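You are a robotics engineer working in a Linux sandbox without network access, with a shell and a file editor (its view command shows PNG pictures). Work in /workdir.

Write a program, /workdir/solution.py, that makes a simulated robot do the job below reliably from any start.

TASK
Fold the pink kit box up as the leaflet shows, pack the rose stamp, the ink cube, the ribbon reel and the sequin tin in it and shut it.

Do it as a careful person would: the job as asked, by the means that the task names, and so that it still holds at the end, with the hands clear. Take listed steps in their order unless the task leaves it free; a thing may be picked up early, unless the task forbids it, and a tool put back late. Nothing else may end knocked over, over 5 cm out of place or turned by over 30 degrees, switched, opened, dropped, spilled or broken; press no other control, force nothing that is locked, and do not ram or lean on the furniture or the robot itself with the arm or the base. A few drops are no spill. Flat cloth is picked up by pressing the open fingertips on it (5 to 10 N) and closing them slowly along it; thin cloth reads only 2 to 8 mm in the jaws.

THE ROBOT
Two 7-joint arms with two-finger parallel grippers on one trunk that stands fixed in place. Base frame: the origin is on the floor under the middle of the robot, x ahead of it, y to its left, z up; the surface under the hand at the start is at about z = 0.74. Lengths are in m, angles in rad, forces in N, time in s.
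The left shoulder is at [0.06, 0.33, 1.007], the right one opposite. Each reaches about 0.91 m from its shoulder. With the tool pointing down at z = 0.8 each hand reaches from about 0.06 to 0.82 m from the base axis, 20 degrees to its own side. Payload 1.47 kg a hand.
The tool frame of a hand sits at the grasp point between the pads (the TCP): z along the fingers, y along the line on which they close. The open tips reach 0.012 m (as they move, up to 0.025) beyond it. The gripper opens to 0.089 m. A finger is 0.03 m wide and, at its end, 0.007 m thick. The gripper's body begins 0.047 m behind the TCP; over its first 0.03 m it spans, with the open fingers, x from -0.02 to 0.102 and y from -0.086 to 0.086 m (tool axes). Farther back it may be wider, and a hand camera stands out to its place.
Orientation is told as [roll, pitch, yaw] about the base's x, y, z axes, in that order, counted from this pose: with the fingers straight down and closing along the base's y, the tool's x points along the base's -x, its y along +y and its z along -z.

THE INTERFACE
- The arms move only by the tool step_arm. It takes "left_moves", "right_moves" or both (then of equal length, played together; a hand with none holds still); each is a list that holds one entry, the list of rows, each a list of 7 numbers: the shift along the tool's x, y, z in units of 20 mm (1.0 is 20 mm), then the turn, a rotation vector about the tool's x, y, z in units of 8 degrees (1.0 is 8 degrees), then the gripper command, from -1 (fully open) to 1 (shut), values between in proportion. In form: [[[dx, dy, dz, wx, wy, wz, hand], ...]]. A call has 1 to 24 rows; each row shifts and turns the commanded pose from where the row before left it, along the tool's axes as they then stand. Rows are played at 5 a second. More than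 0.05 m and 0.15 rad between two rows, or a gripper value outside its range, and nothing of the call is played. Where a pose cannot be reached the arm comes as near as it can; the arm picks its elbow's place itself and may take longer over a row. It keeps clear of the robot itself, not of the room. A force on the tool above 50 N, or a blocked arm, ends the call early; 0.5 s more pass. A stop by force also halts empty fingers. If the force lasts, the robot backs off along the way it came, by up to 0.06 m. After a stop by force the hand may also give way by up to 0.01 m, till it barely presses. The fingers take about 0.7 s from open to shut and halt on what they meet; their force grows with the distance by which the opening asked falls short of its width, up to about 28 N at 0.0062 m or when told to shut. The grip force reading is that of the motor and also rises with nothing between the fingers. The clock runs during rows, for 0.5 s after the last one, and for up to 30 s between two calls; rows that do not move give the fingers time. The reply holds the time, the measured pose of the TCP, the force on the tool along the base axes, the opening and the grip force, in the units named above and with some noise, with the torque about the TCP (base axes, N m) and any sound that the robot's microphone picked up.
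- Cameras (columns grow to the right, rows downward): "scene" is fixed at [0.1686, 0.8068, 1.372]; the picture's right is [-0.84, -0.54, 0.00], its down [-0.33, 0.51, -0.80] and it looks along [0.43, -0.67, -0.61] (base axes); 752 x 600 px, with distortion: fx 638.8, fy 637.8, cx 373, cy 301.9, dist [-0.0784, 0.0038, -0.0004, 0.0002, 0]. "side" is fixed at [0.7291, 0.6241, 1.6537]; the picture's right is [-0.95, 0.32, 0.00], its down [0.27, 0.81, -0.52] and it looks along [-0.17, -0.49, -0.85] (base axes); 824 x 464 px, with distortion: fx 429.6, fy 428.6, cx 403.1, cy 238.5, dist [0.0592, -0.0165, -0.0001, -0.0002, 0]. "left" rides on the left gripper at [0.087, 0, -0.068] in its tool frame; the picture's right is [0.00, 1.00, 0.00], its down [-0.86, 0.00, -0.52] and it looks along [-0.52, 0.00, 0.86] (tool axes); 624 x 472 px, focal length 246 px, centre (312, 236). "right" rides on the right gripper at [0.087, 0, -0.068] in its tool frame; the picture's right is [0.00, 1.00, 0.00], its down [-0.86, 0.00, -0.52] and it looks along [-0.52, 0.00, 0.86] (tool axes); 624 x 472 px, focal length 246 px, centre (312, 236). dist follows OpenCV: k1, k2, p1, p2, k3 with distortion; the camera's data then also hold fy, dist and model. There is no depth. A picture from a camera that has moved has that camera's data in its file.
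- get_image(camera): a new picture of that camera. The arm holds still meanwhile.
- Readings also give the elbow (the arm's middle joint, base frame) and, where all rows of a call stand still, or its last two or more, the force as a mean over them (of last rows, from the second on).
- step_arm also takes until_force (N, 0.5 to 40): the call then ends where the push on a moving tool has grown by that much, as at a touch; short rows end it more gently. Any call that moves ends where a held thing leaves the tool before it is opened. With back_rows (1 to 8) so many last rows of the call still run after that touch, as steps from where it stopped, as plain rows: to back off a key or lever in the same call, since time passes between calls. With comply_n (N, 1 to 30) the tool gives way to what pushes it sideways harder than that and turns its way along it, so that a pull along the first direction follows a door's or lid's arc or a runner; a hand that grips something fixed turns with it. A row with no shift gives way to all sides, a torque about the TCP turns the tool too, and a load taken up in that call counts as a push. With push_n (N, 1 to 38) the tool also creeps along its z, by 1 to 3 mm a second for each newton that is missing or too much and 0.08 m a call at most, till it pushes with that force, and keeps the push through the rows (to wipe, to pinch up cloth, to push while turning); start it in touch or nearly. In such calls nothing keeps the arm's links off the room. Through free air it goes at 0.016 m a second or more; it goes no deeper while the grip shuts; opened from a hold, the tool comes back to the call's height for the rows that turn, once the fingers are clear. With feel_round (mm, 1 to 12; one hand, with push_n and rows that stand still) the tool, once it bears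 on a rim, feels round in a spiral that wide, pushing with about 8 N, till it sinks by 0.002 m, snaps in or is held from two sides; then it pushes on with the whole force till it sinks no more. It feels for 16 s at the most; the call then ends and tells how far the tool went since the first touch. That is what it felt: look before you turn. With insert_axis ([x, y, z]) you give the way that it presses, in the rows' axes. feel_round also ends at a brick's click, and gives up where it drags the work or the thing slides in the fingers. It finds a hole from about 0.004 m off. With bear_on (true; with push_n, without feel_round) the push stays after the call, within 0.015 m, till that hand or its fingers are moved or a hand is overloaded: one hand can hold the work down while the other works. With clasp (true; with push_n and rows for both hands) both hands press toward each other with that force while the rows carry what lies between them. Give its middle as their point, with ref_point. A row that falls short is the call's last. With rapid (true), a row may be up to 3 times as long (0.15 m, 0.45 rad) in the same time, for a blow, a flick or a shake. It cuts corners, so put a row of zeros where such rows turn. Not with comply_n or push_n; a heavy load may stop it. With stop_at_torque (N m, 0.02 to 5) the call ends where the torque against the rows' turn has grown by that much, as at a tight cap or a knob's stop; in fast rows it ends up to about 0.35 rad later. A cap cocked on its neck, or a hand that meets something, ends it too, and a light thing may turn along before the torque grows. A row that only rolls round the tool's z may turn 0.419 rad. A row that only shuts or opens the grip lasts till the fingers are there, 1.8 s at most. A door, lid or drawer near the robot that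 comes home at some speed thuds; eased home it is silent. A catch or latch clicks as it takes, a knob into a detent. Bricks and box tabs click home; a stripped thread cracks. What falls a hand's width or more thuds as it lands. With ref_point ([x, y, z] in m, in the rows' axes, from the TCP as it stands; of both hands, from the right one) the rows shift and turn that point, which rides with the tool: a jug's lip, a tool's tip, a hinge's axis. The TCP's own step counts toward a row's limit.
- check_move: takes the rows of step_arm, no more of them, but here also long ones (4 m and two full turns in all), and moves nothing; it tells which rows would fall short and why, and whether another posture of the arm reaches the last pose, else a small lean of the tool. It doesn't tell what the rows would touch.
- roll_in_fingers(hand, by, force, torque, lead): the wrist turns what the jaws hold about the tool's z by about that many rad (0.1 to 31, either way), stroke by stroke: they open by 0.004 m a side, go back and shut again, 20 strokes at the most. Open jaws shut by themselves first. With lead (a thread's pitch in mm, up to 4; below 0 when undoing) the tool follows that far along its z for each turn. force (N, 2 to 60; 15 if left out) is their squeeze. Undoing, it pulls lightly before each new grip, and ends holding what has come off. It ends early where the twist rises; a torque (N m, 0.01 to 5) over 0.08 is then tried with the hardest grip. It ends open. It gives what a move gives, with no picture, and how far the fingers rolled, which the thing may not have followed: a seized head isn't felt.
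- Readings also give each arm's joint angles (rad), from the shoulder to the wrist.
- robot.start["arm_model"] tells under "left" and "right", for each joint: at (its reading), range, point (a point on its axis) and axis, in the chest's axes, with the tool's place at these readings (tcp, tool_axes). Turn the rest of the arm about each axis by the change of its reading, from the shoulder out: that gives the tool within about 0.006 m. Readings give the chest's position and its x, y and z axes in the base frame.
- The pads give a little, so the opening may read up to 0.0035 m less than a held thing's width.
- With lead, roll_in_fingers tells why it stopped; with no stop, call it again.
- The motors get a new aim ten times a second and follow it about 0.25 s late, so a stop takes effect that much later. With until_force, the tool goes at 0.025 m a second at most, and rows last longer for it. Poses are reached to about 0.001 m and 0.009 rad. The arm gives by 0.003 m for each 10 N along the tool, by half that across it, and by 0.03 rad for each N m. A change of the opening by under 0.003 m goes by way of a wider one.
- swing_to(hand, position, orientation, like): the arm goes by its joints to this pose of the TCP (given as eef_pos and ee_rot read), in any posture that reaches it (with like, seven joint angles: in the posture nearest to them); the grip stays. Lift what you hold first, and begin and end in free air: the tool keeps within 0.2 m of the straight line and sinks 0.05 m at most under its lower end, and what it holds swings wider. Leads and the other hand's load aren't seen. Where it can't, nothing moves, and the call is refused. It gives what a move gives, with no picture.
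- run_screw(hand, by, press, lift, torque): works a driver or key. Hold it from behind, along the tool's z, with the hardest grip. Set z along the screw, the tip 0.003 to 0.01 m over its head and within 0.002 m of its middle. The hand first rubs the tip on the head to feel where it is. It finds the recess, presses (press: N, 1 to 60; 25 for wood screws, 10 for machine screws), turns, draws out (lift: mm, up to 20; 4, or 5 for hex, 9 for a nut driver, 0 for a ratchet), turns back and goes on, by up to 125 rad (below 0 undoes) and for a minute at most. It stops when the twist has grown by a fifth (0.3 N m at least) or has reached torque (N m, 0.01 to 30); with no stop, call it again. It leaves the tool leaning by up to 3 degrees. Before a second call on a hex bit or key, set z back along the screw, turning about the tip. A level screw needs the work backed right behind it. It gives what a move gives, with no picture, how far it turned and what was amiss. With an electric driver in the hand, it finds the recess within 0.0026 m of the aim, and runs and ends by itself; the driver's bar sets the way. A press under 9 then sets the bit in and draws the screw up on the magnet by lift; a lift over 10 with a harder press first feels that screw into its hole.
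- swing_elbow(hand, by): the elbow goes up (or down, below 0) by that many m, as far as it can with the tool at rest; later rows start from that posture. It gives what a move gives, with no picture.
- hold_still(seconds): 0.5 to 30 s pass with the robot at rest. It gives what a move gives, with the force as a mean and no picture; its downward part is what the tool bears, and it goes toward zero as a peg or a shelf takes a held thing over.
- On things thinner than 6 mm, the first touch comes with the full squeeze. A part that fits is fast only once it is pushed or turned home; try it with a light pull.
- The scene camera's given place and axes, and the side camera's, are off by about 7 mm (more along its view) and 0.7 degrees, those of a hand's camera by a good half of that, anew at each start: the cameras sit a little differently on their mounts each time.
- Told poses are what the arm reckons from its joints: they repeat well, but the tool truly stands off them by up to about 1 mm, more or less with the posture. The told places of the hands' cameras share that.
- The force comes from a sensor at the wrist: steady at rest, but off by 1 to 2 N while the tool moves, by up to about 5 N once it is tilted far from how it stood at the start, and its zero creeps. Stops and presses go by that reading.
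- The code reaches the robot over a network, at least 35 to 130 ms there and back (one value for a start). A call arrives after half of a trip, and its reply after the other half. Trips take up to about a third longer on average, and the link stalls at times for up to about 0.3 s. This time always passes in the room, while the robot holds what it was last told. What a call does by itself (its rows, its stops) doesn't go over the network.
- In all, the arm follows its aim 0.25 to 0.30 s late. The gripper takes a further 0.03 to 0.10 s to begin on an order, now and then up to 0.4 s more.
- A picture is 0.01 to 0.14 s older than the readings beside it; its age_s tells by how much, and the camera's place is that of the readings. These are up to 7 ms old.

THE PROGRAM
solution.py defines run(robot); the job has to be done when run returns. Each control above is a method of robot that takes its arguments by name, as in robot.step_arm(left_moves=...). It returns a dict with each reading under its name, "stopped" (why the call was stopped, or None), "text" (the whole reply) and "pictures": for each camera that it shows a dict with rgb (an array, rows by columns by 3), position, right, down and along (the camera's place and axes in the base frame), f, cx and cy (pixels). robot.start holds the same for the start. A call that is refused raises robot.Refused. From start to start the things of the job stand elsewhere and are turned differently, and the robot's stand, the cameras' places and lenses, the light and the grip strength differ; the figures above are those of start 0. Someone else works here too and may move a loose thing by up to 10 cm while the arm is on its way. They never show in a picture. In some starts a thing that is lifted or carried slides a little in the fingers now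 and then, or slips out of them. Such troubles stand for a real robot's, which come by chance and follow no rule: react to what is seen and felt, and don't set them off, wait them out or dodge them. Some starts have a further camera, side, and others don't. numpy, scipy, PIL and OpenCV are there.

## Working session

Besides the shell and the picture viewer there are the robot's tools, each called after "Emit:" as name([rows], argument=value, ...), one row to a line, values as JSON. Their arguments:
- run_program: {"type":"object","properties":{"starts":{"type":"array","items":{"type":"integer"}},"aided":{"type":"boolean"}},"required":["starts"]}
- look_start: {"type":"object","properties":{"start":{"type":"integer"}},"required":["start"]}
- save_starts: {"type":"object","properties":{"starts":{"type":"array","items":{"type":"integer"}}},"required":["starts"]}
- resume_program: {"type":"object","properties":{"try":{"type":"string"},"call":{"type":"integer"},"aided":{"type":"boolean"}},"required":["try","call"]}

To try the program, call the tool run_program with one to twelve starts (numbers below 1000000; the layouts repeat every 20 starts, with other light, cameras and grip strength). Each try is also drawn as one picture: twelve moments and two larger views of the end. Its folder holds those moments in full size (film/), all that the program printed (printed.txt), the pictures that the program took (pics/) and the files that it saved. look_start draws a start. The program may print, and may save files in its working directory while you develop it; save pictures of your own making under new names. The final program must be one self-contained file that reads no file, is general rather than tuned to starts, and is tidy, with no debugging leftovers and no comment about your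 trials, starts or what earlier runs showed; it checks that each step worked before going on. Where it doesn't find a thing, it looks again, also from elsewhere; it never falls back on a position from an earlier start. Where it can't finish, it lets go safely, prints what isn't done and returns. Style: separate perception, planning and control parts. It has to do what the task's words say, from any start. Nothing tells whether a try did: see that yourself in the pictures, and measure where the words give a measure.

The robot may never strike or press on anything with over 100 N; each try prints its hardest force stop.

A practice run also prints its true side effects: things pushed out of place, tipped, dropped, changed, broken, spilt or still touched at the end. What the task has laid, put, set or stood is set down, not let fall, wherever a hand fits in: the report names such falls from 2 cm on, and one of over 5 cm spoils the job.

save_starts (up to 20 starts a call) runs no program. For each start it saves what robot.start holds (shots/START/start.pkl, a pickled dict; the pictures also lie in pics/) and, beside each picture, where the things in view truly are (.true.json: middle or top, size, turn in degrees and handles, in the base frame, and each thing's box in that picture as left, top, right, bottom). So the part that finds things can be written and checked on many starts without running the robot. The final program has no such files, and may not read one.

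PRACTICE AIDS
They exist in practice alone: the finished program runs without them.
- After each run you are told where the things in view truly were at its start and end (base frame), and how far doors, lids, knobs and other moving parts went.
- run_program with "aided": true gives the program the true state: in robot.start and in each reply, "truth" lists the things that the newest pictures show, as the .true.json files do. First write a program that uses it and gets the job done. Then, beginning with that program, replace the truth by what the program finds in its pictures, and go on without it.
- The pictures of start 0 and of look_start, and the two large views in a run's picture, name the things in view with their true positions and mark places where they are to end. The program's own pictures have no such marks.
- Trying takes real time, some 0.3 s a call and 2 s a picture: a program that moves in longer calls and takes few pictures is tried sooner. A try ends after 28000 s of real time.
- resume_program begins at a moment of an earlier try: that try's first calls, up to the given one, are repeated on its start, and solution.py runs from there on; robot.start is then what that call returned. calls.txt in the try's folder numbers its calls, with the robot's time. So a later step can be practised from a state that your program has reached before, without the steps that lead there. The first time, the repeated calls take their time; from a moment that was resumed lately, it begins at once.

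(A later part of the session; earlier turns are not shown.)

Emit:
run_program(starts=[240,241,242,243,244,245,246,247,248,249])

```text
start 240: the program ran to its end; ended at 1051 s after 609 calls; force stops 0; side effects: none; picture: runs/084_start240/film.png
truly, at the start (base frame, m): pink kit box middle [0.524, 0.054, 0.741], turned -1.0 degrees; rose stamp middle [0.633, -0.256, 0.751], turned -27.0 degrees; pink kit box inside top [0.524, 0.055, 0.743], turned -1.0 degrees; ink cube middle [0.712, 0.473, 0.75], turned -23.0 degrees; ribbon reel middle [0.706, -0.349, 0.75], turned 157.0 degrees; sequin tin middle [0.699, 0.368, 0.751], turned -4.0 degrees; pink kit box lid middle [0.527, 0.278, 0.741], turned to 0.0 degrees (shut 90.0, open 0.0); pink kit box left lid wing middle [0.428, 0.283, 0.741], turned to 0.0 degrees (shut 90.0, open 0.0); pink kit box back wall middle [0.526, 0.168, 0.741], turned to -0.0 degrees (shut 90.0, open 0.0); pink kit box left back ear middle [0.416, 0.17, 0.741], turned to 0.0 degrees (shut 90.0, open 0.0); pink kit box lid flap middle [0.529, 0.383, 0.741], turned to 0.0 degrees (shut 90.0, open 0.0); pink kit box right lid wing middle [0.627, 0.28, 0.741], turned to 0.0 degrees (shut 90.0, open 0.0); pink kit box right back ear middle [0.635, 0.166, 0.741], turned to 0.0 degrees (shut 90.0, open 0.0); pink kit box left front ear middle [0.412, -0.059, 0.741], turned to -0.0 degrees (shut 90.0, open 0.0); pink kit box left side middle [0.414, 0.056, 0.741], turned to -0.0 degrees (shut 90.0, open 0.0); pink kit box wall top middle [0.521, -0.09, 0.741], turned to -0.0 degrees (shut 90.0, open 0.0)
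truly, at the end (base frame, m): pink kit box middle [0.496, -0.009, 0.741], turned 0.0 degrees; rose stamp middle [0.529, -0.038, 0.754], turned 0.0 degrees; pink kit box inside top [0.496, -0.007, 0.743], turned 0.0 degrees; ink cube middle [0.457, 0.027, 0.753], turned -89.0 degrees; ribbon reel middle [0.458, -0.035, 0.753], turned 157.0 degrees; sequin tin middle [0.525, 0.025, 0.754], turned -138.0 degrees; pink kit box wall top middle [0.497, -0.095, 0.793], turned to 83.7 degrees (shut 90.0, open 0.0); pink kit box front wall middle [0.497, -0.098, 0.767], turned to 89.5 degrees (shut 90.0, open 0.0); pink kit box inner wall middle [0.497, -0.091, 0.768], turned to 95.5 degrees (shut 90.0, open 0.0); pink kit box lid flap middle [0.497, -0.087, 0.772], turned to 88.8 degrees (shut 90.0, open 0.0); pink kit box left front ear middle [0.442, -0.095, 0.767], turned to 89.6 degrees (shut 90.0, open 0.0); pink kit box right front ear middle [0.552, -0.095, 0.767], turned to 89.6 degrees (shut 90.0, open 0.0); pink kit box back wall middle [0.496, 0.081, 0.767], turned to 88.7 degrees (shut 90.0, open 0.0); pink kit box right back ear middle [0.552, 0.077, 0.767], turned to 89.5 degrees (shut 90.0, open 0.0); pink kit box left back ear middle [0.44, 0.076, 0.767], turned to 89.5 degrees (shut 90.0, open 0.0); pink kit box lid middle [0.496, -0.003, 0.793], turned to 91.0 degrees (shut 90.0, open 0.0)
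truly, parts that move: pink kit box lid turns from 90 (shut) to 0 (open) degrees: 0 at the start, -1.3 to 91 on the way, 91 at the end; pink kit box left lid wing turns from 90 (shut) to 0 (open) degrees: 0 at the start, -0.1 to 157.5 on the way, 94.3 at the end; pink kit box back wall turns from 90 (shut) to 0 (open) degrees: -0 at the start, -0.2 to 90.5 on the way, 88.7 at the end; pink kit box left back ear turns from 90 (shut) to 0 (open) degrees: 0 at the start, -23.8 to 157.7 on the way, 89.5 at the end; pink kit box lid flap turns from 90 (shut) to 0 (open) degrees: 0 at the start, 0 to 117.8 on the way, 88.8 at the end; pink kit box right lid wing turns from 90 (shut) to 0 (open) degrees: 0 at the start, 0 to 158.5 on the way, 94.8 at the end; pink kit box right back ear turns from 90 (shut) to 0 (open) degrees: 0 at the start, -22.9 to 158 on the way, 89.5 at the end; pink kit box left front ear turns from 90 (shut) to 0 (open) degrees: -0 at the start, -23.8 to 159.1 on the way, 89.6 at the end
The box is folded, packed and shut.

start 241: the program ran to its end; ended at 999 s after 582 calls; force stops 0; side effects: none; picture: runs/084_start241/film.png
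truly, at the start (base frame, m): pink kit box middle [0.602, 0.02, 0.741], turned 28.0 degrees; rose stamp middle [0.58, -0.246, 0.751], turned -69.0 degrees; pink kit box inside top [0.601, 0.021, 0.743], turned 28.0 degrees; ink cube middle [0.538, 0.414, 0.75], turned 71.0 degrees; ribbon reel middle [0.684, -0.296, 0.75], turned -28.0 degrees; sequin tin middle [0.605, 0.447, 0.751], turned -49.0 degrees; pink kit box left front ear middle [0.56, -0.134, 0.741], turned to -0.0 degrees (shut 90.0, open 0.0); pink kit box left side middle [0.506, -0.032, 0.741], turned to 0.0 degrees (shut 90.0, open 0.0); pink kit box left lid wing middle [0.407, 0.173, 0.741], turned to 0.0 degrees (shut 90.0, open 0.0); pink kit box lid middle [0.496, 0.217, 0.741], turned to -0.0 degrees (shut 90.0, open 0.0); pink kit box left back ear middle [0.452, 0.068, 0.741], turned to 0.0 degrees (shut 90.0, open 0.0); pink kit box lid flap middle [0.447, 0.31, 0.741], turned to 0.0 degrees (shut 90.0, open 0.0); pink kit box front wall middle [0.657, -0.082, 0.741], turned to -0.0 degrees (shut 90.0, open 0.0); pink kit box wall top middle [0.67, -0.107, 0.741], turned to -0.0 degrees (shut 90.0, open 0.0); pink kit box inner wall middle [0.684, -0.132, 0.741], turned to -0.0 degrees (shut 90.0, open 0.0); pink kit box back wall middle [0.548, 0.121, 0.741], turned to -0.0 degrees (shut 90.0, open 0.0)
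truly, at the end (base frame, m): pink kit box middle [0.549, -0.011, 0.741], turned 1.0 degrees; rose stamp middle [0.584, -0.037, 0.754], turned 1.0 degrees; pink kit box inside top [0.549, -0.009, 0.743], turned 1.0 degrees; ink cube middle [0.507, 0.026, 0.753], turned 91.0 degrees; ribbon reel middle [0.512, -0.036, 0.753], turned -27.0 degrees; sequin tin middle [0.583, 0.026, 0.754], turned -48.0 degrees; pink kit box wall top middle [0.551, -0.097, 0.793], turned to 89.2 degrees (shut 90.0, open 0.0); pink kit box front wall middle [0.551, -0.1, 0.767], turned to 89.4 degrees (shut 90.0, open 0.0); pink kit box lid flap middle [0.551, -0.089, 0.772], turned to 88.4 degrees (shut 90.0, open 0.0); pink kit box inner wall middle [0.551, -0.093, 0.767], turned to 90.0 degrees (shut 90.0, open 0.0); pink kit box left front ear middle [0.496, -0.098, 0.767], turned to 89.6 degrees (shut 90.0, open 0.0); pink kit box right front ear middle [0.606, -0.096, 0.767], turned to 89.6 degrees (shut 90.0, open 0.0); pink kit box back wall middle [0.548, 0.079, 0.767], turned to 88.4 degrees (shut 90.0, open 0.0); pink kit box right back ear middle [0.604, 0.076, 0.767], turned to 89.5 degrees (shut 90.0, open 0.0); pink kit box left back ear middle [0.492, 0.074, 0.767], turned to 89.5 degrees (shut 90.0, open 0.0); pink kit box lid middle [0.549, -0.004, 0.793], turned to 91.4 degrees (shut 90.0, open 0.0)
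truly, parts that move: pink kit box left front ear turns from 90 (shut) to 0 (open) degrees: -0 at the start, -27.9 to 158.8 on the way, 89.6 at the end; pink kit box left side turns from 90 (shut) to 0 (open) degrees: 0 at the start, 0 to 146.8 on the way, 89.2 at the end; pink kit box left lid wing turns from 90 (shut) to 0 (open) degrees: 0 at the start, -0.1 to 156.6 on the way, 93.7 at the end; pink kit box lid turns from 90 (shut) to 0 (open) degrees: -0 at the start, -1.2 to 91.7 on the way, 91.4 at the end; pink kit box left back ear turns from 90 (shut) to 0 (open) degrees: 0 at the start, -27.9 to 159.7 on the way, 89.5 at the end; pink kit box lid flap turns from 90 (shut) to 0 (open) degrees: 0 at the start, 0 to 117.9 on the way, 88.4 at the end; pink kit box front wall turns from 90 (shut) to 0 (open) degrees: -0 at the start, -0.1 to 91.2 on the way, 89.4 at the end; pink kit box wall top turns from 90 (shut) to 0 (open) degrees: -0 at the start, -0.8 to 97.6 on the way, 89.2 at the end
The box is folded, packed and shut.

start 242: the program ran to its end; ended at 972 s after 531 calls; force stops 0; side effects: none; picture: runs/084_start242/film.png
truly, at the start (base frame, m): pink kit box middle [0.489, -0.114, 0.741], turned -11.0 degrees; rose stamp middle [0.367, -0.418, 0.751], turned -129.0 degrees; pink kit box inside top [0.489, -0.113, 0.743], turned -11.0 degrees; ink cube middle [0.622, 0.267, 0.75], turned -94.0 degrees; ribbon reel middle [0.7, -0.311, 0.75], turned 133.0 degrees; sequin tin middle [0.45, 0.303, 0.751], turned 160.0 degrees; pink kit box left lid wing middle [0.433, 0.128, 0.741], turned to 0.0 degrees (shut 90.0, open 0.0); pink kit box lid middle [0.53, 0.106, 0.741], turned to 0.0 degrees (shut 90.0,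 open 0.0); pink kit box left back ear middle [0.402, 0.018, 0.741], turned to 0.0 degrees (shut 90.0, open 0.0); pink kit box back wall middle [0.51, -0.002, 0.741], turned to -0.0 degrees (shut 90.0, open 0.0); pink kit box lid flap middle [0.55, 0.209, 0.741], turned to 0.0 degrees (shut 90.0, open 0.0); pink kit box right lid wing middle [0.629, 0.091, 0.741], turned to 0.0 degrees (shut 90.0, open 0.0); pink kit box right back ear middle [0.618, -0.022, 0.741], turned to 0.0 degrees (shut 90.0, open 0.0); pink kit box left side middle [0.381, -0.094, 0.741], turned to 0.0 degrees (shut 90.0, open 0.0); pink kit box left front ear middle [0.36, -0.207, 0.741], turned to -0.0 degrees (shut 90.0, open 0.0); pink kit box front wall middle [0.468, -0.227, 0.741], turned to -0.0 degrees (shut 90.0, open 0.0)
truly, at the end (base frame, m): pink kit box middle [0.392, -0.083, 0.741], turned -1.0 degrees; rose stamp middle [0.423, -0.112, 0.754], turned 179.0 degrees; pink kit box inside top [0.392, -0.081, 0.743], turned -1.0 degrees; ink cube middle [0.36, -0.041, 0.753], turned -2.0 degrees; ribbon reel middle [0.353, -0.108, 0.753], turned 133.0 degrees; sequin tin middle [0.43, -0.051, 0.754], turned 159.0 degrees; pink kit box wall top middle [0.39, -0.169, 0.793], turned to 87.2 degrees (shut 90.0, open 0.0); pink kit box front wall middle [0.39, -0.172, 0.767], turned to 89.4 degrees (shut 90.0, open 0.0); pink kit box lid flap middle [0.39, -0.161, 0.772], turned to 88.9 degrees (shut 90.0, open 0.0); pink kit box inner wall middle [0.39, -0.165, 0.768], turned to 92.0 degrees (shut 90.0, open 0.0); pink kit box right front ear middle [0.445, -0.17, 0.767], turned to 89.6 degrees (shut 90.0, open 0.0); pink kit box left front ear middle [0.335, -0.167, 0.767], turned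 to 89.6 degrees (shut 90.0, open 0.0); wild rose die middle [0.454, 0.493, 0.776], turned -65.0 degrees; heart die middle [0.529, 0.495, 0.776], turned -117.0 degrees; pink kit box lid middle [0.392, -0.077, 0.793], turned to 91.0 degrees (shut 90.0, open 0.0); pink kit box right lid wing middle [0.47, -0.082, 0.773], turned to 94.2 degrees (shut 90.0, open 0.0)
truly, parts that move: pink kit box left lid wing turns from 90 (shut) to 0 (open) degrees: 0 at the start, 0 to 157.2 on the way, 94.1 at the end; pink kit box lid turns from 90 (shut) to 0 (open) degrees: 0 at the start, -1.1 to 91 on the way, 91 at the end; pink kit box left back ear turns from 90 (shut) to 0 (open) degrees: 0 at the start, -32.7 to 159.4 on the way, 89.5 at the end; pink kit box back wall turns from 90 (shut) to 0 (open) degrees: -0 at the start, -0.1 to 90.5 on the way, 88.8 at the end; pink kit box lid flap turns from 90 (shut) to 0 (open) degrees: 0 at the start, 0 to 118 on the way, 88.9 at the end; pink kit box right lid wing turns from 90 (shut) to 0 (open) degrees: 0 at the start, 0 to 157.4 on the way, 94.2 at the end; pink kit box right back ear turns from 90 (shut) to 0 (open) degrees: 0 at the start, -27.9 to 158.4 on the way, 89.5 at the end; pink kit box left side turns from 90 (shut) to 0 (open) degrees: 0 at the start, 0 to 147.8 on the way, 89.1 at the end
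The box is folded, packed and shut.

start 243: the program ran to its end; ended at 1017 s after 552 calls; force stops 0; side effects: none; picture: runs/084_start243/film.png
truly, at the start (base frame, m): pink kit box middle [0.52, -0.098, 0.741], turned 2.0 degrees; rose stamp middle [0.61, -0.37, 0.751], turned -9.0 degrees; pink kit box inside top [0.52, -0.097, 0.743], turned 2.0 degrees; ink cube middle [0.5, 0.326, 0.75], turned -72.0 degrees; ribbon reel middle [0.579, -0.473, 0.75], turned -74.0 degrees; sequin tin middle [0.689, 0.215, 0.751], turned -61.0 degrees; pink kit box wall top middle [0.526, -0.242, 0.741], turned to -0.0 degrees (shut 90.0, open 0.0); pink kit box inner wall middle [0.527, -0.27, 0.741], turned to -0.0 degrees (shut 90.0, open 0.0); pink kit box front wall middle [0.525, -0.213, 0.741], turned to -0.0 degrees (shut 90.0, open 0.0); pink kit box left front ear middle [0.415, -0.217, 0.741], turned to -0.0 degrees (shut 90.0, open 0.0); pink kit box left lid wing middle [0.413, 0.125, 0.741], turned to 0.0 degrees (shut 90.0, open 0.0); pink kit box lid middle [0.512, 0.126, 0.741], turned to 0.0 degrees (shut 90.0, open 0.0); pink kit box left back ear middle [0.407, 0.012, 0.741], turned to 0.0 degrees (shut 90.0, open 0.0); pink kit box back wall middle [0.516, 0.016, 0.741], turned to -0.0 degrees (shut 90.0, open 0.0); pink kit box right front ear middle [0.634, -0.209, 0.741], turned to -0.0 degrees (shut 90.0, open 0.0); pink kit box left side middle [0.411, -0.102, 0.741], turned to -0.0 degrees (shut 90.0, open 0.0)
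truly, at the end (base frame, m): pink kit box middle [0.498, -0.085, 0.741], turned 0.0 degrees; rose stamp middle [0.532, -0.112, 0.754], turned 0.0 degrees; pink kit box inside top [0.498, -0.083, 0.743], turned 0.0 degrees; ink cube middle [0.456, -0.047, 0.753], turned -90.0 degrees; ribbon reel middle [0.459, -0.109, 0.753], turned -80.0 degrees; sequin tin middle [0.525, -0.047, 0.754], turned 165.0 degrees; pink kit box wall top middle [0.499, -0.171, 0.793], turned to 85.4 degrees (shut 90.0, open 0.0); pink kit box front wall middle [0.499, -0.174, 0.767], turned to 89.5 degrees (shut 90.0, open 0.0); pink kit box lid flap middle [0.499, -0.163, 0.772], turned to 87.7 degrees (shut 90.0, open 0.0); pink kit box inner wall middle [0.499, -0.167, 0.768], turned to 93.8 degrees (shut 90.0, open 0.0); pink kit box left front ear middle [0.444, -0.171, 0.767], turned to 89.6 degrees (shut 90.0, open 0.0); pink kit box right front ear middle [0.554, -0.17, 0.767], turned to 89.6 degrees (shut 90.0, open 0.0); pink kit box lid middle [0.498, -0.078, 0.793], turned to 92.0 degrees (shut 90.0, open 0.0); wild rose die middle [0.554, 0.543, 0.776], turned -65.0 degrees; pink kit box left lid wing middle [0.419, -0.082, 0.773], turned to 92.3 degrees (shut 90.0, open 0.0); pink kit box right lid wing middle [0.576, -0.081, 0.773], turned to 93.4 degrees (shut 90.0, open 0.0)
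truly, parts that move: pink kit box wall top turns from 90 (shut) to 0 (open) degrees: -0 at the start, -0.8 to 97.1 on the way, 85.4 at the end; pink kit box inner wall turns from 90 (shut) to 0 (open) degrees: -0 at the start, -0 to 107.9 on the way, 93.8 at the end; pink kit box front wall turns from 90 (shut) to 0 (open) degrees: -0 at the start, -0.1 to 90.9 on the way, 89.5 at the end; pink kit box left front ear turns from 90 (shut) to 0 (open) degrees: -0 at the start, -27.9 to 159.7 on the way, 89.6 at the end; pink kit box left lid wing turns from 90 (shut) to 0 (open) degrees: 0 at the start, -0.1 to 154.5 on the way, 92.3 at the end; pink kit box lid turns from 90 (shut) to 0 (open) degrees: 0 at the start, -1.3 to 92.2 on the way, 92 at the end; pink kit box left back ear turns from 90 (shut) to 0 (open) degrees: 0 at the start, -27.9 to 158.6 on the way, 89.4 at the end; pink kit box back wall turns from 90 (shut) to 0 (open) degrees: -0 at the start, -0.1 to 90.5 on the way, 87.7 at the end
Could not pack the ink cube: stopped in row 9 (left hand): the held thing left the tool; the commanded pose is now the measured one
The box is folded, packed and shut.

start 244: the program ran to its end; ended at 1124 s after 691 calls; force stops 0; side effects: none; picture: runs/084_start244/film.png
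truly, at the start (base frame, m): pink kit box middle [0.485, 0.034, 0.741], turned -11.0 degrees; rose stamp middle [0.511, -0.24, 0.751], turned -14.0 degrees; pink kit box inside top [0.486, 0.036, 0.743], turned -11.0 degrees; ink cube middle [0.436, 0.46, 0.75], turned 132.0 degrees; ribbon reel middle [0.581, -0.342, 0.75], turned -125.0 degrees; sequin tin middle [0.359, 0.307, 0.751], turned -141.0 degrees; pink kit box left back ear middle [0.4, 0.167, 0.741], turned to 0.0 degrees (shut 90.0, open 0.0); pink kit box left lid wing middle [0.432, 0.277, 0.741], turned to 0.0 degrees (shut 90.0, open 0.0); pink kit box inner wall middle [0.452, -0.135, 0.741], turned to -0.0 degrees (shut 90.0, open 0.0); pink kit box back wall middle [0.508, 0.147, 0.741], turned to -0.0 degrees (shut 90.0, open 0.0); pink kit box wall top middle [0.458, -0.107, 0.741], turned to -0.0 degrees (shut 90.0, open 0.0); pink kit box lid middle [0.529, 0.254, 0.741], turned to 0.0 degrees (shut 90.0, open 0.0); pink kit box front wall middle [0.463, -0.079, 0.741], turned to -0.0 degrees (shut 90.0, open 0.0); pink kit box left side middle [0.378, 0.055, 0.741], turned to 0.0 degrees (shut 90.0, open 0.0); pink kit box left front ear middle [0.356, -0.058, 0.741], turned to -0.0 degrees (shut 90.0, open 0.0); pink kit box right front ear middle [0.571, -0.1, 0.741], turned to -0.0 degrees (shut 90.0, open 0.0)
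truly, at the end (base frame, m): pink kit box middle [0.394, -0.009, 0.741], turned 0.0 degrees; rose stamp middle [0.428, -0.04, 0.754], turned 0.0 degrees; pink kit box inside top [0.394, -0.007, 0.743], turned 0.0 degrees; sequin tin middle [0.423, 0.025, 0.754], turned 129.0 degrees; pink kit box wall top middle [0.394, -0.095, 0.793], turned to 88.7 degrees (shut 90.0, open 0.0); pink kit box front wall middle [0.394, -0.098, 0.767], turned to 89.4 degrees (shut 90.0, open 0.0); pink kit box inner wall middle [0.394, -0.091, 0.768], turned to 90.5 degrees (shut 90.0, open 0.0); pink kit box lid flap middle [0.394, -0.087, 0.772], turned to 88.1 degrees (shut 90.0, open 0.0); pink kit box right front ear middle [0.449, -0.094, 0.767], turned to 89.6 degrees (shut 90.0, open 0.0); pink kit box left front ear middle [0.339, -0.095, 0.767], turned to 89.6 degrees (shut 90.0, open 0.0); pink kit box back wall middle [0.393, 0.081, 0.767], turned to 88.2 degrees (shut 90.0, open 0.0); pink kit box right back ear middle [0.449, 0.077, 0.767], turned to 89.5 degrees (shut 90.0, open 0.0); pink kit box left back ear middle [0.337, 0.077, 0.767], turned to 89.5 degrees (shut 90.0, open 0.0); pink kit box lid middle [0.393, -0.002, 0.793], turned to 91.7 degrees (shut 90.0, open 0.0); pink kit box right lid wing middle [0.472, -0.005, 0.773], turned to 93.7 degrees (shut 90.0, open 0.0); pink kit box left lid wing middle [0.315, -0.006, 0.773], turned to 94.1 degrees (shut 90.0, open 0.0)
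truly, parts that move: pink kit box left back ear turns from 90 (shut) to 0 (open) degrees: 0 at the start, -30.1 to 157.8 on the way, 89.5 at the end; pink kit box left lid wing turns from 90 (shut) to 0 (open) degrees: 0 at the start, 0 to 157.5 on the way, 94.1 at the end; pink kit box inner wall turns from 90 (shut) to 0 (open) degrees: -0 at the start, -0 to 99.5 on the way, 90.5 at the end; pink kit box back wall turns from 90 (shut) to 0 (open) degrees: -0 at the start, -0.1 to 90.5 on the way, 88.2 at the end; pink kit box wall top turns from 90 (shut) to 0 (open) degrees: -0 at the start, -0.9 to 97 on the way, 88.7 at the end; pink kit box lid turns from 90 (shut) to 0 (open) degrees: 0 at the start, -1.1 to 92.3 on the way, 91.7 at the end; pink kit box front wall turns from 90 (shut) to 0 (open) degrees: -0 at the start, -0.1 to 90.9 on the way, 89.4 at the end; pink kit box left side turns from 90 (shut) to 0 (open) degrees: 0 at the start, 0 to 147.3 on the way, 89.2 at the end
The box is folded, packed and shut.

start 245: the program ran to its end; ended at 1002 s after 552 calls; force stops 0; side effects: none; picture: runs/084_start245/film.png
truly, at the start (base frame, m): pink kit box middle [0.435, -0.121, 0.741], turned -25.0 degrees; rose stamp middle [0.609, -0.454, 0.751], turned 131.0 degrees; pink kit box inside top [0.435, -0.119, 0.743], turned -25.0 degrees; ink cube middle [0.354, 0.136, 0.75], turned 129.0 degrees; ribbon reel middle [0.752, -0.273, 0.75], turned -61.0 degrees; sequin tin middle [0.516, 0.325, 0.751], turned -57.0 degrees; pink kit box left lid wing middle [0.439, 0.128, 0.741], turned to 0.0 degrees (shut 90.0, open 0.0); pink kit box lid middle [0.528, 0.083, 0.741], turned to 0.0 degrees (shut 90.0, open 0.0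); pink kit box back wall middle [0.482, -0.016, 0.741], turned to -0.0 degrees (shut 90.0, open 0.0); pink kit box left back ear middle [0.383, 0.029, 0.741], turned to 0.0 degrees (shut 90.0, open 0.0); pink kit box right lid wing middle [0.62, 0.045, 0.741], turned to 0.0 degrees (shut 90.0, open 0.0); pink kit box lid flap middle [0.571, 0.179, 0.741], turned to 0.0 degrees (shut 90.0, open 0.0); pink kit box wall top middle [0.375, -0.251, 0.741], turned to -0.0 degrees (shut 90.0, open 0.0); pink kit box inner wall middle [0.363, -0.277, 0.741], turned to 0.0 degrees (shut 90.0, open 0.0); pink kit box front wall middle [0.387, -0.225, 0.741], turned to -0.0 degrees (shut 90.0, open 0.0); pink kit box right back ear middle [0.582, -0.062, 0.741], turned to 0.0 degrees (shut 90.0, open 0.0)
truly, at the end (base frame, m): pink kit box middle [0.394, -0.08, 0.741], turned -1.0 degrees; rose stamp middle [0.428, -0.109, 0.754], turned 178.0 degrees; pink kit box inside top [0.394, -0.079, 0.743], turned -1.0 degrees; ink cube middle [0.354, -0.039, 0.753], turned 89.0 degrees; ribbon reel middle [0.355, -0.101, 0.753], turned -62.0 degrees; sequin tin middle [0.431, -0.047, 0.754], turned -59.0 degrees; pink kit box wall top middle [0.392, -0.167, 0.793], turned to 86.3 degrees (shut 90.0, open 0.0); pink kit box front wall middle [0.392, -0.17, 0.767], turned to 89.4 degrees (shut 90.0, open 0.0); pink kit box lid flap middle [0.392, -0.159, 0.772], turned to 88.9 degrees (shut 90.0, open 0.0); pink kit box inner wall middle [0.392, -0.163, 0.768], turned to 92.9 degrees (shut 90.0, open 0.0); pink kit box right front ear middle [0.447, -0.167, 0.767], turned to 89.6 degrees (shut 90.0, open 0.0); pink kit box left front ear middle [0.337, -0.165, 0.767], turned to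 89.6 degrees (shut 90.0, open 0.0); wild rose die middle [0.454, 0.543, 0.776], turned -65.0 degrees; pink kit box lid middle [0.394, -0.074, 0.793], turned to 91.0 degrees (shut 90.0, open 0.0); pink kit box right lid wing middle [0.472, -0.079, 0.773], turned to 93.9 degrees (shut 90.0, open 0.0); pink kit box right side middle [0.478, -0.082, 0.767], turned to 89.2 degrees (shut 90.0, open 0.0)
truly, parts that move: pink kit box left lid wing turns from 90 (shut) to 0 (open) degrees: 0 at the start, 0 to 153.7 on the way, 91.9 at the end; pink kit box lid turns from 90 (shut) to 0 (open) degrees: 0 at the start, -1.3 to 91 on the way, 91 at the end; pink kit box back wall turns from 90 (shut) to 0 (open) degrees: -0 at the start, -0.1 to 90.5 on the way, 88.8 at the end; pink kit box left back ear turns from 90 (shut) to 0 (open) degrees: 0 at the start, -26.4 to 157.4 on the way, 89.5 at the end; pink kit box right lid wing turns from 90 (shut) to 0 (open) degrees: 0 at the start, 0 to 157 on the way, 93.9 at the end; pink kit box lid flap turns from 90 (shut) to 0 (open) degrees: 0 at the start, 0 to 117.6 on the way, 88.9 at the end; pink kit box wall top turns from 90 (shut) to 0 (open) degrees: -0 at the start, -0.8 to 95 on the way, 86.3 at the end; pink kit box inner wall turns from 90 (shut) to 0 (open) degrees: 0 at the start, 0 to 100.4 on the way, 92.9 at the end
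The box is folded, packed and shut.

start 246: the program ran to its end; ended at 994 s after 576 calls; force stops 0; side effects: none; picture: runs/084_start246/film.png
truly, at the start (base frame, m): pink kit box middle [0.549, -0.084, 0.741], turned 15.0 degrees; rose stamp middle [0.443, -0.316, 0.751], turned 130.0 degrees; pink kit box inside top [0.549, -0.082, 0.743], turned 15.0 degrees; ink cube middle [0.606, 0.311, 0.75], turned -13.0 degrees; ribbon reel middle [0.774, -0.345, 0.75], turned 152.0 degrees; sequin tin middle [0.542, 0.454, 0.751], turned 177.0 degrees; pink kit box left front ear middle [0.473, -0.224, 0.741], turned to -0.0 degrees (shut 90.0, open 0.0); pink kit box front wall middle [0.579, -0.195, 0.741], turned to -0.0 degrees (shut 90.0, open 0.0); pink kit box wall top middle [0.586, -0.223, 0.741], turned to -0.0 degrees (shut 90.0, open 0.0); pink kit box inner wall middle [0.594, -0.25, 0.741], turned to 0.0 degrees (shut 90.0, open 0.0); pink kit box left side middle [0.443, -0.113, 0.741], turned to 0.0 degrees (shut 90.0, open 0.0); pink kit box lid flap middle [0.463, 0.234, 0.741], turned to 0.0 degrees (shut 90.0, open 0.0); pink kit box left lid wing middle [0.394, 0.11, 0.741], turned to 0.0 degrees (shut 90.0, open 0.0); pink kit box lid middle [0.491, 0.132, 0.741], turned to 0.0 degrees (shut 90.0, open 0.0); pink kit box right front ear middle [0.685, -0.167, 0.741], turned to -0.0 degrees (shut 90.0, open 0.0); pink kit box right lid wing middle [0.586, 0.162, 0.741], turned to 0.0 degrees (shut 90.0, open 0.0)
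truly, at the end (base frame, m): pink kit box middle [0.445, -0.08, 0.741], turned 1.0 degrees; rose stamp middle [0.477, -0.108, 0.754], turned -180.0 degrees; pink kit box inside top [0.445, -0.078, 0.743], turned 1.0 degrees; ink cube middle [0.406, -0.043, 0.753], turned -90.0 degrees; ribbon reel middle [0.406, -0.106, 0.753], turned 153.0 degrees; sequin tin middle [0.48, -0.047, 0.754], turned 177.0 degrees; pink kit box wall top middle [0.446, -0.166, 0.793], turned to 86.0 degrees (shut 90.0, open 0.0); pink kit box front wall middle [0.446, -0.169, 0.767], turned to 89.4 degrees (shut 90.0, open 0.0); pink kit box lid flap middle [0.446, -0.158, 0.772], turned to 89.1 degrees (shut 90.0, open 0.0); pink kit box inner wall middle [0.446, -0.162, 0.768], turned to 93.1 degrees (shut 90.0, open 0.0); pink kit box right front ear middle [0.501, -0.165, 0.767], turned to 89.6 degrees (shut 90.0, open 0.0); pink kit box left front ear middle [0.391, -0.166, 0.767], turned to 89.6 degrees (shut 90.0, open 0.0); pink kit box lid middle [0.445, -0.074, 0.793], turned to 90.8 degrees (shut 90.0, open 0.0); pink kit box right lid wing middle [0.524, -0.077, 0.773], turned to 92.2 degrees (shut 90.0, open 0.0); pink kit box left lid wing middle [0.366, -0.078, 0.773], turned to 92.1 degrees (shut 90.0, open 0.0); pink kit box right side middle [0.529, -0.079, 0.767], turned to 89.2 degrees (shut 90.0, open 0.0)
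truly, parts that move: pink kit box left front ear turns from 90 (shut) to 0 (open) degrees: -0 at the start, -27.9 to 157.8 on the way, 89.6 at the end; pink kit box front wall turns from 90 (shut) to 0 (open) degrees: -0 at the start, -0.1 to 91 on the way, 89.4 at the end; pink kit box wall top turns from 90 (shut) to 0 (open) degrees: -0 at the start, -0.8 to 97.2 on the way, 86 at the end; pink kit box inner wall turns from 90 (shut) to 0 (open) degrees: 0 at the start, 0 to 109.2 on the way, 93.1 at the end; pink kit box left side turns from 90 (shut) to 0 (open) degrees: 0 at the start, 0 to 146.7 on the way, 89 at the end; pink kit box lid flap turns from 90 (shut) to 0 (open) degrees: 0 at the start, 0 to 117.8 on the way, 89.1 at the end; pink kit box left lid wing turns from 90 (shut) to 0 (open) degrees: 0 at the start, -0.1 to 154 on the way, 92.1 at the end; pink kit box lid turns from 90 (shut) to 0 (open) degrees: 0 at the start, -1 to 90.8 on the way, 90.8 at the end
The box is folded, packed and shut.

start 247: the program ran to its end; ended at 998 s after 548 calls; force stops 0; side effects: none; picture: runs/084_start247/film.png
truly, at the start (base frame, m): pink kit box middle [0.613, -0.076, 0.741], turned -2.0 degrees; rose stamp middle [0.725, -0.317, 0.751], turned -8.0 degrees; pink kit box inside top [0.613, -0.074, 0.743], turned -2.0 degrees; ink cube middle [0.508, 0.27, 0.75], turned -64.0 degrees; ribbon reel middle [0.803, -0.329, 0.75], turned -83.0 degrees; sequin tin middle [0.756, 0.303, 0.751], turned 128.0 degrees; pink kit box left front ear middle [0.499, -0.186, 0.741], turned to -0.0 degrees (shut 90.0, open 0.0); pink kit box left back ear middle [0.508, 0.043, 0.741], turned to 0.0 degrees (shut 90.0, open 0.0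); pink kit box left lid wing middle [0.523, 0.156, 0.741], turned to 0.0 degrees (shut 90.0, open 0.0); pink kit box left side middle [0.503, -0.071, 0.741], turned to 0.0 degrees (shut 90.0, open 0.0); pink kit box inner wall middle [0.606, -0.248, 0.741], turned to -0.0 degrees (shut 90.0, open 0.0); pink kit box wall top middle [0.607, -0.22, 0.741], turned to -0.0 degrees (shut 90.0, open 0.0); pink kit box front wall middle [0.608, -0.191, 0.741], turned to -0.0 degrees (shut 90.0, open 0.0); pink kit box back wall middle [0.618, 0.039, 0.741], turned to -0.0 degrees (shut 90.0, open 0.0); pink kit box lid middle [0.622, 0.148, 0.741], turned to 0.0 degrees (shut 90.0, open 0.0); pink kit box lid flap middle [0.627, 0.253, 0.741], turned to 0.0 degrees (shut 90.0, open 0.0)
truly, at the end (base frame, m): pink kit box middle [0.545, -0.084, 0.741], turned 0.0 degrees; rose stamp middle [0.578, -0.112, 0.754], turned 0.0 degrees; pink kit box inside top [0.545, -0.082, 0.743], turned 0.0 degrees; ink cube middle [0.5, -0.046, 0.753], turned -90.0 degrees; ribbon reel middle [0.507, -0.11, 0.753], turned -83.0 degrees; sequin tin middle [0.573, -0.048, 0.754], turned -5.0 degrees; pink kit box wall top middle [0.545, -0.17, 0.793], turned to 88.9 degrees (shut 90.0, open 0.0); pink kit box front wall middle [0.545, -0.173, 0.767], turned to 89.4 degrees (shut 90.0, open 0.0); pink kit box lid flap middle [0.545, -0.162, 0.772], turned to 88.4 degrees (shut 90.0, open 0.0); pink kit box inner wall middle [0.545, -0.166, 0.767], turned to 90.3 degrees (shut 90.0, open 0.0); pink kit box right front ear middle [0.6, -0.17, 0.767], turned to 89.6 degrees (shut 90.0, open 0.0); pink kit box left front ear middle [0.49, -0.17, 0.767], turned to 89.6 degrees (shut 90.0,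 open 0.0); pink kit box lid middle [0.545, -0.077, 0.793], turned to 91.4 degrees (shut 90.0, open 0.0); pink kit box right lid wing middle [0.623, -0.081, 0.773], turned to 94.3 degrees (shut 90.0, open 0.0); pink kit box left lid wing middle [0.466, -0.081, 0.773], turned to 93.3 degrees (shut 90.0, open 0.0); pink kit box right side middle [0.629, -0.084, 0.767], turned to 89.2 degrees (shut 90.0, open 0.0)
truly, parts that move: pink kit box left front ear turns from 90 (shut) to 0 (open) degrees: -0 at the start, -27.9 to 158.4 on the way, 89.6 at the end; pink kit box left back ear turns from 90 (shut) to 0 (open) degrees: 0 at the start, -27.9 to 159.3 on the way, 89.5 at the end; pink kit box left lid wing turns from 90 (shut) to 0 (open) degrees: 0 at the start, -0.1 to 155.9 on the way, 93.3 at the end; pink kit box left side turns from 90 (shut) to 0 (open) degrees: 0 at the start, 0 to 146.8 on the way, 89.2 at the end; pink kit box inner wall turns from 90 (shut) to 0 (open) degrees: -0 at the start, -0 to 100.4 on the way, 90.3 at the end; pink kit box wall top turns from 90 (shut) to 0 (open) degrees: -0 at the start, -0.8 to 97.4 on the way, 88.9 at the end; pink kit box front wall turns from 90 (shut) to 0 (open) degrees: -0 at the start, -0.1 to 91 on the way, 89.4 at the end; pink kit box back wall turns from 90 (shut) to 0 (open) degrees: -0 at the start, -0.2 to 90.5 on the way, 88.4 at the end
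The box is folded, packed and shut.

start 248: the program ran to its end; ended at 1033 s after 558 calls; force stops 0; side effects: none; picture: runs/084_start248/film.png
truly, at the start (base frame, m): pink kit box middle [0.475, -0.056, 0.741], turned -7.0 degrees; rose stamp middle [0.708, -0.248, 0.751], turned 102.0 degrees; pink kit box inside top [0.476, -0.055, 0.743], turned -7.0 degrees; ink cube middle [0.623, 0.3, 0.75], turned -83.0 degrees; ribbon reel middle [0.424, -0.424, 0.75], turned -178.0 degrees; sequin tin middle [0.642, 0.032, 0.751], turned 64.0 degrees; pink kit box back wall middle [0.49, 0.058, 0.741], turned to -0.0 degrees (shut 90.0, open 0.0); pink kit box left back ear middle [0.381, 0.071, 0.741], turned to 0.0 degrees (shut 90.0, open 0.0); pink kit box lid middle [0.503, 0.166, 0.741], turned to 0.0 degrees (shut 90.0, open 0.0); pink kit box left lid wing middle [0.405, 0.182, 0.741], turned to 0.0 degrees (shut 90.0, open 0.0); pink kit box right back ear middle [0.598, 0.044, 0.741], turned to 0.0 degrees (shut 90.0, open 0.0); pink kit box right lid wing middle [0.602, 0.157, 0.741], turned to 0.0 degrees (shut 90.0, open 0.0); pink kit box left side middle [0.367, -0.043, 0.741], turned to 0.0 degrees (shut 90.0, open 0.0); pink kit box lid flap middle [0.516, 0.27, 0.741], turned to 0.0 degrees (shut 90.0, open 0.0); pink kit box wall top middle [0.458, -0.199, 0.741], turned to -0.0 degrees (shut 90.0, open 0.0); pink kit box inner wall middle [0.454, -0.227, 0.741], turned to 0.0 degrees (shut 90.0, open 0.0)
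truly, at the end (base frame, m): pink kit box middle [0.392, -0.063, 0.741], turned 0.0 degrees; rose stamp middle [0.425, -0.09, 0.754], turned -179.0 degrees; pink kit box inside top [0.392, -0.061, 0.743], turned 0.0 degrees; ink cube middle [0.348, -0.026, 0.753], turned -89.0 degrees; ribbon reel middle [0.353, -0.089, 0.753], turned -177.0 degrees; sequin tin middle [0.43, -0.027, 0.754], turned -116.0 degrees; pink kit box wall top middle [0.392, -0.149, 0.793], turned to 85.0 degrees (shut 90.0, open 0.0); pink kit box front wall middle [0.392, -0.152, 0.767], turned to 89.5 degrees (shut 90.0, open 0.0); pink kit box lid flap middle [0.392, -0.141, 0.772], turned to 89.0 degrees (shut 90.0, open 0.0); pink kit box inner wall middle [0.392, -0.145, 0.768], turned to 94.1 degrees (shut 90.0, open 0.0); pink kit box right front ear middle [0.447, -0.148, 0.767], turned to 89.6 degrees (shut 90.0, open 0.0); pink kit box left front ear middle [0.337, -0.149, 0.767], turned to 89.6 degrees (shut 90.0, open 0.0); wild rose die middle [0.454, 0.543, 0.776], turned -65.0 degrees; pink kit box lid middle [0.392, -0.057, 0.793], turned to 90.9 degrees (shut 90.0, open 0.0); heart die middle [0.529, 0.545, 0.776], turned -117.0 degrees; pink kit box right lid wing middle [0.47, -0.059, 0.773], turned to 92.5 degrees (shut 90.0, open 0.0)
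truly, parts that move: pink kit box back wall turns from 90 (shut) to 0 (open) degrees: -0 at the start, -0.1 to 90.5 on the way, 88.9 at the end; pink kit box left back ear turns from 90 (shut) to 0 (open) degrees: 0 at the start, -27.8 to 158.8 on the way, 89.5 at the end; pink kit box lid turns from 90 (shut) to 0 (open) degrees: 0 at the start, -1.3 to 91 on the way, 90.9 at the end; pink kit box left lid wing turns from 90 (shut) to 0 (open) degrees: 0 at the start, -0.1 to 156.9 on the way, 93.9 at the end; pink kit box right back ear turns from 90 (shut) to 0 (open) degrees: 0 at the start, -27.9 to 159.5 on the way, 89.5 at the end; pink kit box right lid wing turns from 90 (shut) to 0 (open) degrees: 0 at the start, 0 to 154.8 on the way, 92.5 at the end; pink kit box left side turns from 90 (shut) to 0 (open) degrees: 0 at the start, 0 to 146.1 on the way, 89.2 at the end; pink kit box lid flap turns from 90 (shut) to 0 (open) degrees: 0 at the start, 0 to 118.7 on the way, 89 at the end
The box is folded, packed and shut.

start 249: the program ran to its end; ended at 1063 s after 633 calls; force stops 0; side effects: none; picture: runs/084_start249/film.png
truly, at the start (base frame, m): pink kit box middle [0.509, 0.027, 0.741], turned -7.0 degrees; rose stamp middle [0.813, -0.184, 0.751], turned 125.0 degrees; pink kit box inside top [0.509, 0.029, 0.743], turned -7.0 degrees; ink cube middle [0.491, 0.424, 0.75], turned 20.0 degrees; ribbon reel middle [0.661, -0.372, 0.75], turned -18.0 degrees; sequin tin middle [0.56, 0.44, 0.751], turned -154.0 degrees; pink kit box left back ear middle [0.415, 0.154, 0.741], turned to 0.0 degrees (shut 90.0, open 0.0); pink kit box wall top middle [0.492, -0.115, 0.741], turned to -0.0 degrees (shut 90.0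, open 0.0); pink kit box front wall middle [0.495, -0.087, 0.741], turned to -0.0 degrees (shut 90.0, open 0.0); pink kit box left lid wing middle [0.438, 0.265, 0.741], turned to 0.0 degrees (shut 90.0, open 0.0); pink kit box inner wall middle [0.488, -0.144, 0.741], turned to -0.0 degrees (shut 90.0, open 0.0); pink kit box left front ear middle [0.386, -0.074, 0.741], turned to -0.0 degrees (shut 90.0, open 0.0); pink kit box back wall middle [0.523, 0.141, 0.741], turned to -0.0 degrees (shut 90.0, open 0.0); pink kit box lid middle [0.537, 0.25, 0.741], turned to 0.0 degrees (shut 90.0, open 0.0); pink kit box left side middle [0.4, 0.041, 0.741], turned to -0.0 degrees (shut 90.0, open 0.0); pink kit box right front ear middle [0.604, -0.1, 0.741], turned to -0.0 degrees (shut 90.0, open 0.0)
truly, at the end (base frame, m): pink kit box middle [0.496, -0.012, 0.741], turned 0.0 degrees; rose stamp middle [0.522, -0.036, 0.754], turned -180.0 degrees; pink kit box inside top [0.496, -0.01, 0.743], turned 0.0 degrees; ink cube middle [0.451, 0.026, 0.753], turned 0.0 degrees; ribbon reel middle [0.458, -0.037, 0.753], turned -18.0 degrees; sequin tin middle [0.525, 0.022, 0.754], turned 117.0 degrees; pink kit box wall top middle [0.496, -0.098, 0.793], turned to 85.6 degrees (shut 90.0, open 0.0); pink kit box front wall middle [0.496, -0.101, 0.767], turned to 89.5 degrees (shut 90.0, open 0.0); pink kit box lid flap middle [0.496, -0.09, 0.772], turned to 89.3 degrees (shut 90.0, open 0.0); pink kit box inner wall middle [0.496, -0.094, 0.768], turned to 93.6 degrees (shut 90.0, open 0.0); pink kit box right front ear middle [0.551, -0.098, 0.767], turned to 89.6 degrees (shut 90.0, open 0.0); pink kit box left front ear middle [0.441, -0.098, 0.767], turned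 to 89.6 degrees (shut 90.0, open 0.0); pink kit box back wall middle [0.496, 0.078, 0.767], turned to 89.1 degrees (shut 90.0, open 0.0); pink kit box right back ear middle [0.551, 0.074, 0.767], turned to 89.5 degrees (shut 90.0, open 0.0); pink kit box left back ear middle [0.44, 0.074, 0.767], turned to 89.5 degrees (shut 90.0, open 0.0); pink kit box lid middle [0.496, -0.006, 0.793], turned to 90.6 degrees (shut 90.0, open 0.0)
truly, parts that move: pink kit box left back ear turns from 90 (shut) to 0 (open) degrees: 0 at the start, -23.8 to 159.3 on the way, 89.5 at the end; pink kit box wall top turns from 90 (shut) to 0 (open) degrees: -0 at the start, -0.9 to 97.3 on the way, 85.6 at the end; pink kit box front wall turns from 90 (shut) to 0 (open) degrees: -0 at the start, -0.1 to 91.3 on the way, 89.5 at the end; pink kit box left lid wing turns from 90 (shut) to 0 (open) degrees: 0 at the start, 0 to 157.5 on the way, 94.3 at the end; pink kit box inner wall turns from 90 (shut) to 0 (open) degrees: -0 at the start, -0 to 100.9 on the way, 93.6 at the end; pink kit box left front ear turns from 90 (shut) to 0 (open) degrees: -0 at the start, -23.9 to 158.4 on the way, 89.6 at the end; pink kit box back wall turns from 90 (shut) to 0 (open) degrees: -0 at the start, -0.1 to 90.5 on the way, 89.1 at the end; pink kit box lid turns from 90 (shut) to 0 (open) degrees: 0 at the start, -1.3 to 90.6 on the way, 90.6 at the end
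The box is folded, packed and shut.
```

```bash
cd /workdir; cat v/ends.py; ./py v/ends.py 084; ls runs/084_start244 runs/084_start244/film; ls runs/084_start244/pics | tail -12
```

```text
import glob,cv2,numpy as np,sys
T=[]
for d in sorted(glob.glob(f'/workdir/runs/{sys.argv[1]}*')):
    im=cv2.imread(sorted(glob.glob(d+'/film/*.png'))[-1]); im=cv2.resize(im,(376,300),interpolation=cv2.INTER_AREA)
    p=sorted(glob.glob(d+'/pics/*.png'),key=lambda p:int(p.split('/')[-1].split('_')[0]))[-1]
    h=cv2.resize(cv2.imread(p),(376,284),interpolation=cv2.INTER_AREA)
    cv2.putText(im,d[-3:],(5,22),0,0.8,(0,255,255),2); T.append(np.vstack([im,h]))
cv2.imwrite('/workdir/v/a.png',np.vstack([np.hstack(T[:5]),np.hstack(T[5:10])]))
runs/084_start244:
calls.txt
film
film.png
pics
printed.txt
solution.py

runs/084_start244/film:
00_0s.png
01_28s.png
02_62s.png
03_125s.png
04_179s.png
05_255s.png
06_359s.png
07_501s.png
08_700s.png
09_824s.png
10_962s.png
11_1124s.png
674_left.json
674_left.png
694_left.json
694_left.png
695_right.json
695_right.png
708_left.json
708_left.png
709_right.json
709_right.png
740_right.json
740_right.png
```

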